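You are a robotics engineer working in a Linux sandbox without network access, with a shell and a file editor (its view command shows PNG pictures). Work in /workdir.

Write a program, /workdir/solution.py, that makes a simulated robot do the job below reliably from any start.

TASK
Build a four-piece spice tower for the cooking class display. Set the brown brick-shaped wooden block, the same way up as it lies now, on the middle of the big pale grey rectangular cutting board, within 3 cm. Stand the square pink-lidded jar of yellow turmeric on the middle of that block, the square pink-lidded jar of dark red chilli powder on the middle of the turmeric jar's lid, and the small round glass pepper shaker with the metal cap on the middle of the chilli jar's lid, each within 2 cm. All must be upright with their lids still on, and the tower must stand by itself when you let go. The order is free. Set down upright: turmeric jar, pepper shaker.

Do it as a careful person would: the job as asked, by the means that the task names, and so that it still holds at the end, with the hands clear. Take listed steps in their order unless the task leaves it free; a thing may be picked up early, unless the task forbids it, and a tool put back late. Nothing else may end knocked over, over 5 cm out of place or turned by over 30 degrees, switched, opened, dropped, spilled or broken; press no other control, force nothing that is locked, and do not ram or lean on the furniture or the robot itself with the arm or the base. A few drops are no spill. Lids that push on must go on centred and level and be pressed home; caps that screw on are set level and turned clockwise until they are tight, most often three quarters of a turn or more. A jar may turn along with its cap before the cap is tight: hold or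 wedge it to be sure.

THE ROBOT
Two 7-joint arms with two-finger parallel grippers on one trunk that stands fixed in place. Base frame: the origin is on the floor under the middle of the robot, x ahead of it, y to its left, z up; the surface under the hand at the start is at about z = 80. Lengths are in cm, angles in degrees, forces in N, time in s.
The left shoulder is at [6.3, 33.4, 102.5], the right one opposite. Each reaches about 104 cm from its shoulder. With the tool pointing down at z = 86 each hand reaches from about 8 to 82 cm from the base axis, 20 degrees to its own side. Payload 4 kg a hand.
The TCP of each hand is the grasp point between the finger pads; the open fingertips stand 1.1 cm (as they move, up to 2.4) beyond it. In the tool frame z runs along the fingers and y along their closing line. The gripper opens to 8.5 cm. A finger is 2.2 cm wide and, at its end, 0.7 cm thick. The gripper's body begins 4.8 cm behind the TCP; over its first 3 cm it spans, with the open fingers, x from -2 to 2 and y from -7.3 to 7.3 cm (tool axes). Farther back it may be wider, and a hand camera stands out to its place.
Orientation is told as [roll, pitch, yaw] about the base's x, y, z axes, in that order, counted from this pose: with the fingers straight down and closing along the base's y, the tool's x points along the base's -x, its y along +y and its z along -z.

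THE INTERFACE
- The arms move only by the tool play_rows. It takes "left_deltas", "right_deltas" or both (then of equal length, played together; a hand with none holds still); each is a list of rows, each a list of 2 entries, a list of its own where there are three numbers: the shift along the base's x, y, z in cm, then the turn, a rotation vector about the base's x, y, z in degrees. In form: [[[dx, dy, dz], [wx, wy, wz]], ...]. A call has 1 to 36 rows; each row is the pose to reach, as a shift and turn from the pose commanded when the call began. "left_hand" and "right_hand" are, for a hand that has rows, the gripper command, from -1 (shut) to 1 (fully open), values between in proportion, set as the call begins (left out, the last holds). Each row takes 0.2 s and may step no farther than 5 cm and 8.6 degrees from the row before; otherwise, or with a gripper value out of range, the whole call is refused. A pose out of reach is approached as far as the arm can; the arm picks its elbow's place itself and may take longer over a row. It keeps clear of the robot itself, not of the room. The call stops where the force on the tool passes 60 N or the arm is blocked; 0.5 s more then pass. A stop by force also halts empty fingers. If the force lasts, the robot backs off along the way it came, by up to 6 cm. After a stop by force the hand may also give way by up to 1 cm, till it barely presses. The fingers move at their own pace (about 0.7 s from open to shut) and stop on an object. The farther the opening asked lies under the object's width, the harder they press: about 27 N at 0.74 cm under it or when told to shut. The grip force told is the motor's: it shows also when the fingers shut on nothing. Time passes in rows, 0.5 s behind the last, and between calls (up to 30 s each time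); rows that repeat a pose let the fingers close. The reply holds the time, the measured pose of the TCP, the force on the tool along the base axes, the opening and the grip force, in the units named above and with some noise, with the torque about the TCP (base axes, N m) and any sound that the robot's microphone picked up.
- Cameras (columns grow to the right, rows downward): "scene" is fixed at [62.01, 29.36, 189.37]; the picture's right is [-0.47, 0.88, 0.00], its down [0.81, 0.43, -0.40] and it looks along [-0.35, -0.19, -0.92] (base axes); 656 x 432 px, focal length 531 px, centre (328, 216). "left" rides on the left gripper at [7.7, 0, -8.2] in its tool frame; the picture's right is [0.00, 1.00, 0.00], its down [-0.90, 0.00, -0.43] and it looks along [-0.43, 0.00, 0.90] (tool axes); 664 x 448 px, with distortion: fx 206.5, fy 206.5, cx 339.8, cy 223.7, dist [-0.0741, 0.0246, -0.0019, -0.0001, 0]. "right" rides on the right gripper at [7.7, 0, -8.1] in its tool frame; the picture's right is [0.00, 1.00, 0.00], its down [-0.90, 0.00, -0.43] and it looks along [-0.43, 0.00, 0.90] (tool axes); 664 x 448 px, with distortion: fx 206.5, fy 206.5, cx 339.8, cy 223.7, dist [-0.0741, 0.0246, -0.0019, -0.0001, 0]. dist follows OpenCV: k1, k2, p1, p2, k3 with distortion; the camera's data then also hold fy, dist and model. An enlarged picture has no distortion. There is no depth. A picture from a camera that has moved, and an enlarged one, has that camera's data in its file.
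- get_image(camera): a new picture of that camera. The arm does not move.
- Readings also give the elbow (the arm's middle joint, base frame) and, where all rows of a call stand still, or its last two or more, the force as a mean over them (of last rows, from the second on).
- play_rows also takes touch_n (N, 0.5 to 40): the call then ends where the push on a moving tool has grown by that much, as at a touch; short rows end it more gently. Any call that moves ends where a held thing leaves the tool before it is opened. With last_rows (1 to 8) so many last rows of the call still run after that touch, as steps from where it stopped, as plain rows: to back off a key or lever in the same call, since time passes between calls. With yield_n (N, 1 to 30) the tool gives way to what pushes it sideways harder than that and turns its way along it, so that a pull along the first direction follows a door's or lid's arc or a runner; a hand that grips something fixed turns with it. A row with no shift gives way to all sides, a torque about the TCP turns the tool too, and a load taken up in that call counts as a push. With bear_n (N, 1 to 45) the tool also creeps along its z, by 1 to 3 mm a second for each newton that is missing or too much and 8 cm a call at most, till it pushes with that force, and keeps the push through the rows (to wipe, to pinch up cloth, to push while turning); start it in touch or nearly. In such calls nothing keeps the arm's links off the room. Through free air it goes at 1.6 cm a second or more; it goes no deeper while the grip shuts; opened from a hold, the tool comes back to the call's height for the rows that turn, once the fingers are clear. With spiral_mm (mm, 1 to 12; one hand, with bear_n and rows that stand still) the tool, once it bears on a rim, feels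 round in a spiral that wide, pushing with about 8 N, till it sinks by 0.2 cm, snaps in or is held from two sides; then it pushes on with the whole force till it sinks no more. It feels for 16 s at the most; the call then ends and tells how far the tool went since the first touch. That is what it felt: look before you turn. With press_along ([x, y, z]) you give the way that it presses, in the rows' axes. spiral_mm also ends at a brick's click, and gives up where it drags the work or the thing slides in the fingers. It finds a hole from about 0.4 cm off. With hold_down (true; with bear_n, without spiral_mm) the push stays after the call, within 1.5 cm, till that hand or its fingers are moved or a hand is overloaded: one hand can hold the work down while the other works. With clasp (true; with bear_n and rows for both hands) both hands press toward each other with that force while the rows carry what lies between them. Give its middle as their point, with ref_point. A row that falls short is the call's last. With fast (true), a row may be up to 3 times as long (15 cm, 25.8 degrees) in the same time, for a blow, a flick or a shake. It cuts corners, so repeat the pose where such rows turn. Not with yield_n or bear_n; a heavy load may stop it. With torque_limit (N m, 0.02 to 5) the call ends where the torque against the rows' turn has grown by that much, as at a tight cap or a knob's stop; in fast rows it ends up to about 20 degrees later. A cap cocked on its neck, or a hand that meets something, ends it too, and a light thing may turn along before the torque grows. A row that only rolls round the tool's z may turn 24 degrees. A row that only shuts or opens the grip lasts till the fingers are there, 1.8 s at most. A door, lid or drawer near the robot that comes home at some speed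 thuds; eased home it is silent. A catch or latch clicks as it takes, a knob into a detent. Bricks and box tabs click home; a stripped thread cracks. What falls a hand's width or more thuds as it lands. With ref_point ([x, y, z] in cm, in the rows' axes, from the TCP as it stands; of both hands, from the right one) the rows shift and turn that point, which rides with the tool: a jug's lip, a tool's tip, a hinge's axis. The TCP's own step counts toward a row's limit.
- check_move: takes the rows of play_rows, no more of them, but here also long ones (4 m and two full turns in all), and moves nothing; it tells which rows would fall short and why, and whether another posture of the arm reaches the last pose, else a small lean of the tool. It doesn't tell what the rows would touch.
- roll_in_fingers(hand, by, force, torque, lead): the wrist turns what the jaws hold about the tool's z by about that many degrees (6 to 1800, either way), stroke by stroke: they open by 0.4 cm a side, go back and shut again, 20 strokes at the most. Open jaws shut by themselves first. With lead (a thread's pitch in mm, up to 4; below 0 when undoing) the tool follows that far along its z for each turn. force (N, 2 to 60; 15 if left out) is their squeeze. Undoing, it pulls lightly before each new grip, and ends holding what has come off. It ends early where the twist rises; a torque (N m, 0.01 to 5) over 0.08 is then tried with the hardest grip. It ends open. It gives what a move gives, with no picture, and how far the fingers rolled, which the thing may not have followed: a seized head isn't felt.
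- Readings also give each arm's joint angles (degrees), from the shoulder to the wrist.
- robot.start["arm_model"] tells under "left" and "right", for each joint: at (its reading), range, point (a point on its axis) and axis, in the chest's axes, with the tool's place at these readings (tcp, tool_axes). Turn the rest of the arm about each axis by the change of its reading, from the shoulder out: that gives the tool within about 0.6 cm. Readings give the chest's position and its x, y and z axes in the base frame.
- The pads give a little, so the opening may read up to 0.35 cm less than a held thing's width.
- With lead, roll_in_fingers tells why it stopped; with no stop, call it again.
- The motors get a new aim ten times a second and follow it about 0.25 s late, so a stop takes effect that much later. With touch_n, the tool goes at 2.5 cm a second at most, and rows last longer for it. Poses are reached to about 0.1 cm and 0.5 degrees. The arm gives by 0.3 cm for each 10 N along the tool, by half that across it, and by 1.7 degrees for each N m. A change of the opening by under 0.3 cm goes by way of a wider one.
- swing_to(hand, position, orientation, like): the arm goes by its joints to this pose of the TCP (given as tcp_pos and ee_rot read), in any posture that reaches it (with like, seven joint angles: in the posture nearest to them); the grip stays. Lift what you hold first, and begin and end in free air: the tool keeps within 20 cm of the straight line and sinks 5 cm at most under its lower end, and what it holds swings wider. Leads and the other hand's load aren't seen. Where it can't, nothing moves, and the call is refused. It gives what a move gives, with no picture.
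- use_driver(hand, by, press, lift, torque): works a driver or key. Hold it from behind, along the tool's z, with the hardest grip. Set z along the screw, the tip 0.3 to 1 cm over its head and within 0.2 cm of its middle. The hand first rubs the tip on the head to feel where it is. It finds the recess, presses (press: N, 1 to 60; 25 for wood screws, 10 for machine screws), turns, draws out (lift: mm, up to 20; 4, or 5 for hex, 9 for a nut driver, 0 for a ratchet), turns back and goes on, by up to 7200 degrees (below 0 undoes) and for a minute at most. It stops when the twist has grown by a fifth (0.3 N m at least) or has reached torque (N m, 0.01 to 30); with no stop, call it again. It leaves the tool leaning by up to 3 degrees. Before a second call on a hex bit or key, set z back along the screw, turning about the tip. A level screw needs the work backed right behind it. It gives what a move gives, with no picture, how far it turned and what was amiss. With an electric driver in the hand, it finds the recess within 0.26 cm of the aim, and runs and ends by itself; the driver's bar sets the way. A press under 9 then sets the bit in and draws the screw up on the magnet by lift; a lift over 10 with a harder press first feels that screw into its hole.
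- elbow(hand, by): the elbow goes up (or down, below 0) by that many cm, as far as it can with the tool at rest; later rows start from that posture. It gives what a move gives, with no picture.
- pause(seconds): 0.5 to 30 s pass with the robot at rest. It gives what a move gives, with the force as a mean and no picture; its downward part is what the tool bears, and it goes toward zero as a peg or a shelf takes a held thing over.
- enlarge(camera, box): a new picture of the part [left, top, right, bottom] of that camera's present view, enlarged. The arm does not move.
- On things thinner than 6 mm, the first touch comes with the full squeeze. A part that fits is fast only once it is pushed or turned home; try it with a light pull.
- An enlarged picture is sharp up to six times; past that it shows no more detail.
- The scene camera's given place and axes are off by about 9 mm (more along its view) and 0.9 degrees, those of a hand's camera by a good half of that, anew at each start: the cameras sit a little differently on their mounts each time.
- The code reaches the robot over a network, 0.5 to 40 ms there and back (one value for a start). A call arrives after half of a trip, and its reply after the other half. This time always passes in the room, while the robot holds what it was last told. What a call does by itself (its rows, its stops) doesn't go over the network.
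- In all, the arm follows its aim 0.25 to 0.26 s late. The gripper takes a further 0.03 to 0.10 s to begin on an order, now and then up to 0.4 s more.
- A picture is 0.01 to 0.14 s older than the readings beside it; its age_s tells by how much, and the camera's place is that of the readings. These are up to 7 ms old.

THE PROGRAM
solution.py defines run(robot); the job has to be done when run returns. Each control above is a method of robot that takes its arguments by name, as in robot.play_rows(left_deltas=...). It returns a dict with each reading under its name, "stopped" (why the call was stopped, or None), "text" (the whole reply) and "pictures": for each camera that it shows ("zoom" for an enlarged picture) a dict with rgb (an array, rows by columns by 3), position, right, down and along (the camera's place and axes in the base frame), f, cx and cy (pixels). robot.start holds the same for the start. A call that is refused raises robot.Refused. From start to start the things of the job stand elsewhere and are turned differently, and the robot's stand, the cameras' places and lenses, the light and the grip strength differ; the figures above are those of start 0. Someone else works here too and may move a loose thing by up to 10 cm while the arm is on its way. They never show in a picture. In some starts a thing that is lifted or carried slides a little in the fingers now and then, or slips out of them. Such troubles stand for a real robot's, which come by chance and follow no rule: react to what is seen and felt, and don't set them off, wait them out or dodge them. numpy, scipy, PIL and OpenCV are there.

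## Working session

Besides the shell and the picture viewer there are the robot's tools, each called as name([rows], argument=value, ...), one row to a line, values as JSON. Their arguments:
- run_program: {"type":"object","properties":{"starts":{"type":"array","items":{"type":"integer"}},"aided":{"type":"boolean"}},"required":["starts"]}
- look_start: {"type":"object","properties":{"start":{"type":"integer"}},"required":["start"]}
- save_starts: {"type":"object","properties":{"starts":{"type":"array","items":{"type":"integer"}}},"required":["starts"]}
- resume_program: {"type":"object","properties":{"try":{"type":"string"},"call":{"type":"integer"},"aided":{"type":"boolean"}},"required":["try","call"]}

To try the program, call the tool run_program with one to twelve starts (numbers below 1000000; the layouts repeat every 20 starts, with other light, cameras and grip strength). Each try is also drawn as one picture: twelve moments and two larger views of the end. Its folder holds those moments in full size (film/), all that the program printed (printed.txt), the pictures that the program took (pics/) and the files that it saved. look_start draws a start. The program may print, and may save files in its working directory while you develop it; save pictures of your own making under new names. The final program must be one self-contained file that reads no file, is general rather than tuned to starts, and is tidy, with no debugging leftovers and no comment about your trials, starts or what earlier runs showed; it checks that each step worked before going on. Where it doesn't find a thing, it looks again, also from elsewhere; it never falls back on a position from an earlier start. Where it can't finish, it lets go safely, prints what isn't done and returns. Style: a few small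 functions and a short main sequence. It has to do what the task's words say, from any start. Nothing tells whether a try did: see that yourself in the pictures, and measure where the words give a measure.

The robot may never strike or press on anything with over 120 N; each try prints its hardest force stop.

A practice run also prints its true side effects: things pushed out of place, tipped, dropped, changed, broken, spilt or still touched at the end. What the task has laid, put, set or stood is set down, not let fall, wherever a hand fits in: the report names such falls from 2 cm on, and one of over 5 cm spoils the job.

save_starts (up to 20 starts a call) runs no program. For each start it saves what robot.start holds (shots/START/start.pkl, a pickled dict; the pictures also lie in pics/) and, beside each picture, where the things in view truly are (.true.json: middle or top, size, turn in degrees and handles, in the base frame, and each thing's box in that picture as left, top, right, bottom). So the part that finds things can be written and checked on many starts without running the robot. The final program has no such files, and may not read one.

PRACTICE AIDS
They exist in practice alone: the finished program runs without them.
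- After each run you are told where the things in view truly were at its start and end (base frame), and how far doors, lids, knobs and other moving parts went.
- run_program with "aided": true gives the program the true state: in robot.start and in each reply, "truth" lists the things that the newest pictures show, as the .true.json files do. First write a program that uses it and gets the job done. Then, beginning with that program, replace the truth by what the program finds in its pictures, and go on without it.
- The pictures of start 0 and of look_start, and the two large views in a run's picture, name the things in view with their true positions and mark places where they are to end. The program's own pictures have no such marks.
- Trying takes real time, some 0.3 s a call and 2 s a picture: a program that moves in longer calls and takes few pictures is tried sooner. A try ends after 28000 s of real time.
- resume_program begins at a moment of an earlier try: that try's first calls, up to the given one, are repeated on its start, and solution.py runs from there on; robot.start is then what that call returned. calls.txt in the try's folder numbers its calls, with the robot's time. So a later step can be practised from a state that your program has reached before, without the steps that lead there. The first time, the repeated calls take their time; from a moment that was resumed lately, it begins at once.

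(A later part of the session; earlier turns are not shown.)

run_program(starts=[2021,2044,2065,2089,2110,2133,2155,2177,2198,2202])

```text
start 2021: the program ran to its end; ended at 507 s after 290 calls; force stops 0; side effects: none; picture: runs/034_start2021/film.png
truly, at the start (base frame, cm): wooden display block middle [24.8, -21.2, 84.0], turned 90.0 degrees; board top [38.5, 28.2, 81.1], turned -115.0 degrees; turmeric jar middle [35.0, -22.0, 84.1], turned 90.0 degrees; chilli powder jar middle [60.0, -6.5, 83.5], turned 110.0 degrees; turmeric jar lid middle [35.0, -22.0, 87.6], turned 90.0 degrees; pepper shaker middle [50.0, -26.0, 82.6], turned 90.0 degrees; chilli powder jar lid middle [60.0, -6.5, 86.4], turned 110.0 degrees; shaker lid middle [50.0, -26.0, 84.9], turned 90.0 degrees; plastic board middle [38.5, 28.2, 80.5], turned -115.0 degrees
truly, at the end (base frame, cm): wooden display block middle [38.4, 28.3, 85.1], turned 155.0 degrees; board top [38.5, 28.2, 81.1], turned -115.0 degrees; turmeric jar middle [38.4, 28.3, 93.2], turned 155.0 degrees; chilli powder jar middle [38.0, 28.0, 101.2], turned 155.0 degrees; turmeric jar lid middle [38.4, 28.3, 96.7], turned 155.0 degrees; pepper shaker middle [38.3, 28.2, 107.7], turned 99.0 degrees; chilli powder jar lid middle [38.0, 28.0, 104.1], turned 155.0 degrees; shaker lid middle [38.3, 28.2, 110.0], turned 99.0 degrees
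Setback: the wooden block has slid in the fingers.
Setback: the left hand was held up or lost its load.
Setback: the left hand was held up or lost its load.
Setback: the left hand was held up or lost its load.
Setback: the pepper shaker has slid in the fingers.
The tower stands.

start 2044: the program ran to its end; ended at 349 s after 167 calls; force stops 0; side effects: none; picture: runs/034_start2044/film.png
truly, at the start (base frame, cm): wooden display block middle [49.2, -15.2, 84.0], turned 90.0 degrees; board top [33.4, 52.8, 81.1], turned 112.0 degrees; turmeric jar middle [35.0, -22.0, 84.1], turned 90.0 degrees; chilli powder jar middle [60.0, -6.5, 83.5], turned 110.0 degrees; turmeric jar lid middle [35.0, -22.0, 87.6], turned 90.0 degrees; pepper shaker middle [50.0, -26.0, 82.6], turned 90.0 degrees; chilli powder jar lid middle [60.0, -6.5, 86.4], turned 110.0 degrees; shaker lid middle [50.0, -26.0, 84.9], turned 90.0 degrees; bamboo tray stand middle [79.8, 0.6, 92.3], turned 130.0 degrees
truly, at the end (base frame, cm): wooden display block middle [33.5, 52.4, 85.1], turned 112.0 degrees; board top [33.4, 52.8, 81.1], turned 112.0 degrees; turmeric jar middle [33.4, 52.3, 93.2], turned 112.0 degrees; chilli powder jar middle [33.8, 52.5, 101.2], turned -156.0 degrees; turmeric jar lid middle [33.4, 52.3, 96.7], turned 112.0 degrees; pepper shaker middle [34.0, 52.7, 107.7], turned 144.0 degrees; chilli powder jar lid middle [33.8, 52.5, 104.1], turned -156.0 degrees; shaker lid middle [34.0, 52.7, 110.0], turned 144.0 degrees; plastic board middle [33.4, 52.8, 80.5], turned 112.0 degrees
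The tower stands.

start 2065: the program ran to its end; ended at 349 s after 179 calls; force stops 0; side effects: none; picture: runs/034_start2065/film.png
truly, at the start (base frame, cm): wooden display block middle [58.0, -3.0, 84.0], turned 90.0 degrees; board top [49.6, 33.7, 81.1], turned 150.0 degrees; turmeric jar middle [45.0, -22.0, 84.1], turned 90.0 degrees; chilli powder jar middle [70.0, -6.5, 83.5], turned 110.0 degrees; turmeric jar lid middle [45.0, -22.0, 87.6], turned 90.0 degrees; pepper shaker middle [60.0, -26.0, 82.6], turned 90.0 degrees; chilli powder jar lid middle [70.0, -6.5, 86.4], turned 110.0 degrees; shaker lid middle [60.0, -26.0, 84.9], turned 90.0 degrees; plastic board middle [49.6, 33.7, 80.5], turned 150.0 degrees
truly, at the end (base frame, cm): wooden display block middle [50.0, 33.3, 85.1], turned 150.0 degrees; board top [49.6, 33.7, 81.1], turned 150.0 degrees; turmeric jar middle [50.2, 33.0, 93.2], turned 59.0 degrees; chilli powder jar middle [50.5, 33.0, 101.2], turned 148.0 degrees; pepper shaker middle [50.7, 32.9, 107.7], turned 88.0 degrees; chilli powder jar lid middle [50.5, 33.0, 104.1], turned 148.0 degrees; shaker lid middle [50.7, 32.9, 110.0], turned 88.0 degrees; plastic board middle [49.6, 33.7, 80.5], turned 150.0 degrees
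Setback: the right hand was held up or lost its load.
The tower stands.

start 2089: the program ran to its end; ended at 321 s after 153 calls; force stops 0; side effects: none; picture: runs/034_start2089/film.png
truly, at the start (base frame, cm): wooden display block middle [31.1, -21.2, 84.0], turned 90.0 degrees; board top [34.2, 37.4, 81.1], turned 93.0 degrees; turmeric jar middle [40.0, -22.0, 84.1], turned 90.0 degrees; chilli powder jar middle [65.0, -6.5, 83.5], turned 110.0 degrees; turmeric jar lid middle [40.0, -22.0, 87.6], turned 90.0 degrees; pepper shaker middle [55.0, -26.0, 82.6], turned 90.0 degrees; chilli powder jar lid middle [65.0, -6.5, 86.4], turned 110.0 degrees; shaker lid middle [55.0, -26.0, 84.9], turned 90.0 degrees; plastic board middle [34.2, 37.4, 80.5], turned 93.0 degrees
truly, at the end (base frame, cm): wooden display block middle [33.5, 36.6, 85.1], turned 93.0 degrees; board top [34.2, 37.4, 81.1], turned 93.0 degrees; turmeric jar middle [33.4, 36.8, 93.2], turned 92.0 degrees; chilli powder jar middle [33.4, 36.9, 101.2], turned -177.0 degrees; turmeric jar lid middle [33.4, 36.8, 96.7], turned 92.0 degrees; pepper shaker middle [33.3, 36.8, 107.7], turned 122.0 degrees; chilli powder jar lid middle [33.4, 36.9, 104.1], turned -177.0 degrees; shaker lid middle [33.3, 36.8, 110.0], turned 122.0 degrees; plastic board middle [34.2, 37.4, 80.5], turned 93.0 degrees
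The tower stands.

start 2110: the program ran to its end; ended at 267 s after 138 calls; force stops 0; side effects: none; picture: runs/034_start2110/film.png
truly, at the start (base frame, cm): wooden display block middle [51.3, 5.9, 84.0], turned 90.0 degrees; board top [44.2, 33.5, 81.1], turned 12.0 degrees; turmeric jar middle [40.0, -17.0, 84.1], turned 90.0 degrees; chilli powder jar middle [65.0, -1.5, 83.5], turned 110.0 degrees; turmeric jar lid middle [40.0, -17.0, 87.6], turned 90.0 degrees; pepper shaker middle [55.0, -21.0, 82.6], turned 90.0 degrees; chilli powder jar lid middle [65.0, -1.5, 86.4], turned 110.0 degrees; shaker lid middle [55.0, -21.0, 84.9], turned 90.0 degrees; plastic board middle [44.2, 33.5, 80.5], turned 12.0 degrees
truly, at the end (base frame, cm): wooden display block middle [44.9, 34.0, 85.1], turned 103.0 degrees; board top [44.2, 33.5, 81.1], turned 12.0 degrees; turmeric jar middle [44.7, 33.8, 93.2], turned -167.0 degrees; chilli powder jar middle [44.7, 33.6, 101.2], turned -167.0 degrees; turmeric jar lid middle [44.7, 33.8, 96.7], turned -167.0 degrees; pepper shaker middle [44.7, 33.5, 107.7], turned 132.0 degrees; chilli powder jar lid middle [44.7, 33.6, 104.1], turned -167.0 degrees; shaker lid middle [44.7, 33.5, 110.0], turned 132.0 degrees; plastic board middle [44.2, 33.5, 80.5], turned 12.0 degrees
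The tower stands.

start 2133: the program ran to its end; ended at 575 s after 325 calls; force stops 0; side effects: none; picture: runs/034_start2133/film.png
truly, at the start (base frame, cm): wooden display block middle [34.0, 6.4, 84.0], turned 90.0 degrees; board top [44.7, 39.9, 81.1], turned 88.0 degrees; turmeric jar middle [40.0, -22.0, 84.1], turned 90.0 degrees; chilli powder jar middle [65.0, -6.5, 83.5], turned 110.0 degrees; turmeric jar lid middle [40.0, -22.0, 87.6], turned 90.0 degrees; pepper shaker middle [55.0, -26.0, 82.6], turned 90.0 degrees; chilli powder jar lid middle [65.0, -6.5, 86.4], turned 110.0 degrees; plastic board middle [44.7, 39.9, 80.5], turned 88.0 degrees; shaker lid middle [55.0, -26.0, 84.9], turned 90.0 degrees
truly, at the end (base frame, cm): wooden display block middle [44.6, 39.9, 85.1], turned 178.0 degrees; board top [44.7, 39.9, 81.1], turned 88.0 degrees; turmeric jar middle [44.4, 40.0, 93.2], turned 87.0 degrees; chilli powder jar middle [44.7, 39.9, 101.2], turned 178.0 degrees; turmeric jar lid middle [44.4, 40.0, 96.7], turned 87.0 degrees; pepper shaker middle [44.8, 39.7, 107.7], turned 124.0 degrees; chilli powder jar lid middle [44.7, 39.9, 104.1], turned 178.0 degrees; shaker lid middle [44.8, 39.7, 110.0], turned 124.0 degrees; plastic board middle [44.7, 39.9, 80.5], turned 88.0 degrees
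Setback: the left hand was held up or lost its load.
Setback: the left hand was held up or lost its load.
Setback: the left hand was held up or lost its load.
Setback: the turmeric jar has slid in the fingers.
Setback: the left hand was held up or lost its load.
Setback: the right hand was held up or lost its load.
The tower stands.

start 2155: the program ran to its end; ended at 301 s after 152 calls; force stops 0; side effects: none; picture: runs/034_start2155/film.png
truly, at the start (base frame, cm): wooden display block middle [28.8, -9.3, 84.0], turned 90.0 degrees; board top [55.8, 35.4, 81.1], turned 15.0 degrees; turmeric jar middle [40.0, -22.0, 84.1], turned 90.0 degrees; chilli powder jar middle [65.0, -6.5, 83.5], turned 110.0 degrees; turmeric jar lid middle [40.0, -22.0, 87.6], turned 90.0 degrees; pepper shaker middle [55.0, -26.0, 82.6], turned 90.0 degrees; chilli powder jar lid middle [65.0, -6.5, 86.4], turned 110.0 degrees; shaker lid middle [55.0, -26.0, 84.9], turned 90.0 degrees; plastic board middle [55.8, 35.4, 80.5], turned 15.0 degrees
truly, at the end (base frame, cm): wooden display block middle [55.6, 34.6, 85.1], turned 104.0 degrees; board top [55.8, 35.4, 81.1], turned 15.0 degrees; turmeric jar middle [55.8, 34.5, 93.2], turned 104.0 degrees; chilli powder jar middle [55.9, 34.5, 101.2], turned -166.0 degrees; turmeric jar lid middle [55.8, 34.5, 96.7], turned 104.0 degrees; pepper shaker middle [56.1, 34.6, 107.7], turned 133.0 degrees; chilli powder jar lid middle [55.9, 34.5, 104.1], turned -166.0 degrees; shaker lid middle [56.1, 34.6, 110.0], turned 133.0 degrees
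The tower stands.

start 2177: the program ran to its end; ended at 340 s after 180 calls; force stops 0; side effects: none; picture: runs/034_start2177/film.png
truly, at the start (base frame, cm): wooden display block middle [41.5, -9.1, 84.0], turned 90.0 degrees; board top [45.4, 24.7, 81.1], turned 61.0 degrees; turmeric jar middle [40.0, -27.0, 84.1], turned 90.0 degrees; chilli powder jar middle [65.0, -11.5, 83.5], turned 110.0 degrees; turmeric jar lid middle [40.0, -27.0, 87.6], turned 90.0 degrees; pepper shaker middle [55.0, -31.0, 82.6], turned 90.0 degrees; chilli powder jar lid middle [65.0, -11.5, 86.4], turned 110.0 degrees; shaker lid middle [55.0, -31.0, 84.9], turned 90.0 degrees; plastic board middle [45.4, 24.7, 80.5], turned 61.0 degrees
truly, at the end (base frame, cm): wooden display block middle [45.4, 25.5, 85.1], turned 150.0 degrees; board top [45.4, 24.7, 81.1], turned 61.0 degrees; turmeric jar middle [45.5, 25.3, 93.2], turned 150.0 degrees; chilli powder jar middle [45.1, 25.4, 101.2], turned 150.0 degrees; turmeric jar lid middle [45.5, 25.3, 96.7], turned 150.0 degrees; pepper shaker middle [45.1, 25.2, 107.7], turned 107.0 degrees; chilli powder jar lid middle [45.1, 25.4, 104.1], turned 150.0 degrees; shaker lid middle [45.1, 25.2, 110.0], turned 107.0 degrees
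Setback: the right hand was held up or lost its load.
The tower stands.

start 2198: the program ran to its end; ended at 295 s after 152 calls; force stops 0; side effects: none; picture: runs/034_start2198/film.png
truly, at the start (base frame, cm): wooden display block middle [47.8, -6.0, 84.0], turned 90.0 degrees; board top [49.9, 31.9, 81.1], turned 75.0 degrees; turmeric jar middle [40.0, -22.0, 84.1], turned 90.0 degrees; chilli powder jar middle [65.0, -6.5, 83.5], turned 110.0 degrees; turmeric jar lid middle [40.0, -22.0, 87.6], turned 90.0 degrees; pepper shaker middle [55.0, -26.0, 82.6], turned 90.0 degrees; chilli powder jar lid middle [65.0, -6.5, 86.4], turned 110.0 degrees; shaker lid middle [55.0, -26.0, 84.9], turned 90.0 degrees; plastic board middle [49.9, 31.9, 80.5], turned 75.0 degrees
truly, at the end (base frame, cm): wooden display block middle [50.0, 32.1, 85.1], turned 165.0 degrees; board top [49.9, 31.9, 81.1], turned 75.0 degrees; turmeric jar middle [49.9, 32.3, 93.2], turned 75.0 degrees; chilli powder jar middle [50.1, 32.3, 101.2], turned 167.0 degrees; pepper shaker middle [50.0, 32.5, 107.7], turned 106.0 degrees; chilli powder jar lid middle [50.1, 32.3, 104.1], turned 167.0 degrees; shaker lid middle [50.0, 32.5, 110.0], turned 106.0 degrees
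The tower stands.

start 2202: the program ran to its end; ended at 396 s after 204 calls; force stops 0; side effects: none; picture: runs/034_start2202/film.png
truly, at the start (base frame, cm): wooden display block middle [27.1, -6.7, 84.0], turned 90.0 degrees; board top [37.7, 40.8, 81.1], turned 98.0 degrees; turmeric jar middle [40.0, -27.0, 84.1], turned 90.0 degrees; chilli powder jar middle [65.0, -11.5, 83.5], turned 110.0 degrees; turmeric jar lid middle [40.0, -27.0, 87.6], turned 90.0 degrees; pepper shaker middle [55.0, -31.0, 82.6], turned 90.0 degrees; chilli powder jar lid middle [65.0, -11.5, 86.4], turned 110.0 degrees; shaker lid middle [55.0, -31.0, 84.9], turned 90.0 degrees
truly, at the end (base frame, cm): wooden display block middle [37.8, 41.5, 85.1], turned 98.0 degrees; board top [37.7, 40.8, 81.1], turned 98.0 degrees; turmeric jar middle [37.9, 41.7, 93.2], turned 98.0 degrees; chilli powder jar middle [37.9, 41.7, 101.2], turned -171.0 degrees; turmeric jar lid middle [37.9, 41.7, 96.7], turned 98.0 degrees; pepper shaker middle [38.4, 42.0, 107.7], turned 133.0 degrees; chilli powder jar lid middle [37.9, 41.7, 104.1], turned -171.0 degrees; shaker lid middle [38.4, 42.0, 110.0], turned 133.0 degrees; plastic board middle [37.7, 40.8, 80.5], turned 98.0 degrees
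Setback: the wooden block has slid in the fingers.
Setback: the right hand was held up or lost its load.
The tower stands.
```

```bash
cd /workdir && md5sum solution.py dev/final.py runs/034_start2202/solution.py runs/021_start1000/solution.py && ls -d runs/021_* runs/022_* runs/034_* | wc -l && echo "tries with setbacks: $(grep -l Setback runs/021_*/printed.txt runs/022_*/printed.txt runs/034_*/printed.txt | wc -l)" && cat runs/021_*/printed.txt runs/022_*/printed.txt runs/034_*/printed.txt | sort | uniq -c
```

```text
a6b1c06780b0cb4d9e4c3e8f6918cd65  solution.py
a6b1c06780b0cb4d9e4c3e8f6918cd65  dev/final.py
a6b1c06780b0cb4d9e4c3e8f6918cd65  runs/034_start2202/solution.py
a6b1c06780b0cb4d9e4c3e8f6918cd65  runs/021_start1000/solution.py
30
tries with setbacks: 9
     14 Setback: the left hand was held up or lost its load.
      1 Setback: the pepper shaker has slid in the fingers.
      7 Setback: the right hand was held up or lost its load.
      1 Setback: the turmeric jar has slid in the fingers.
      2 Setback: the wooden block has slid in the fingers.
     30 The tower stands.
```

View /workdir/runs/034_start2133/film.png

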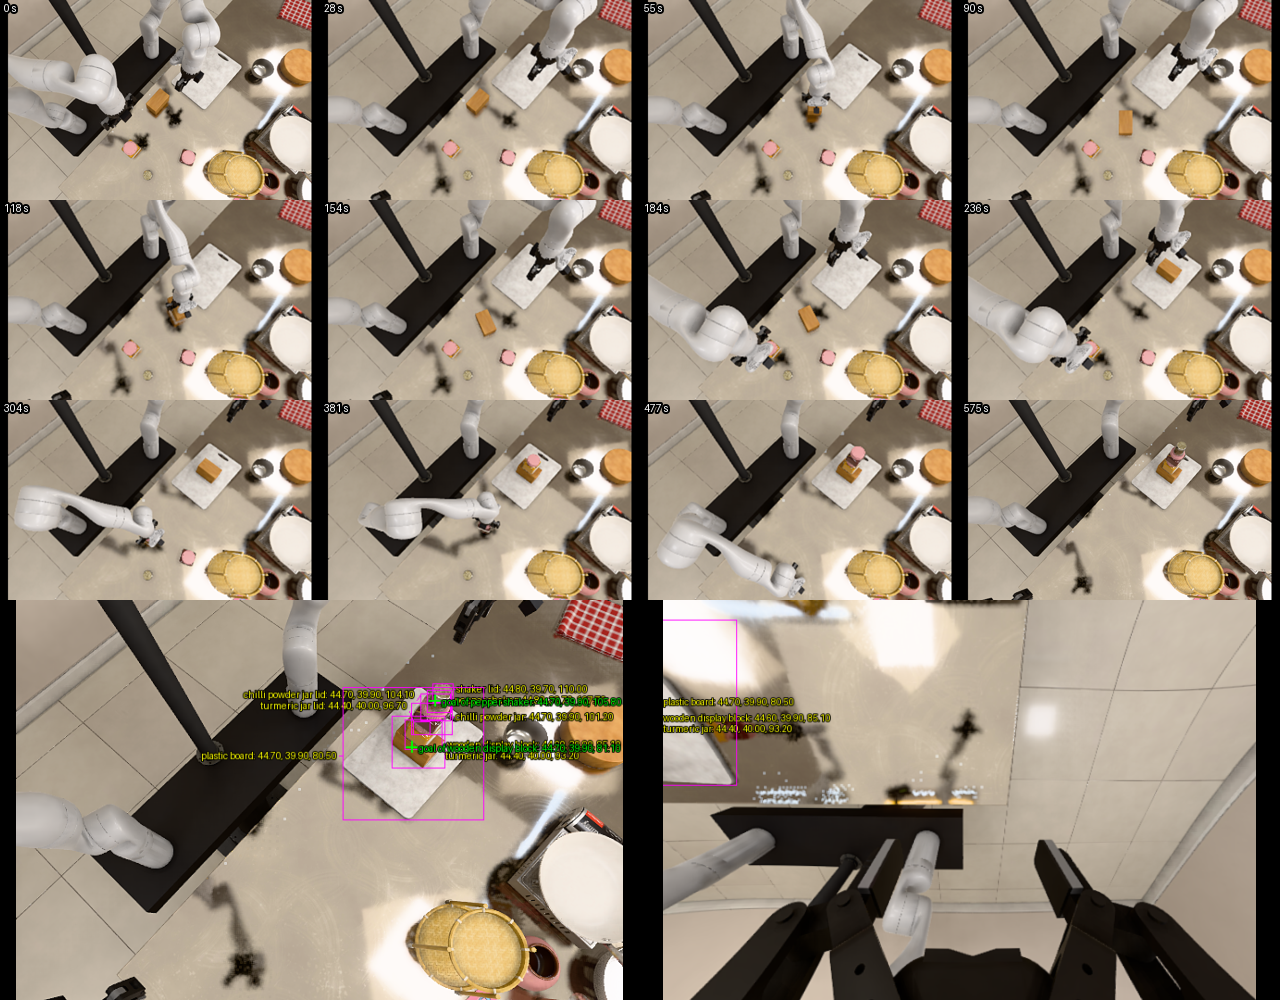

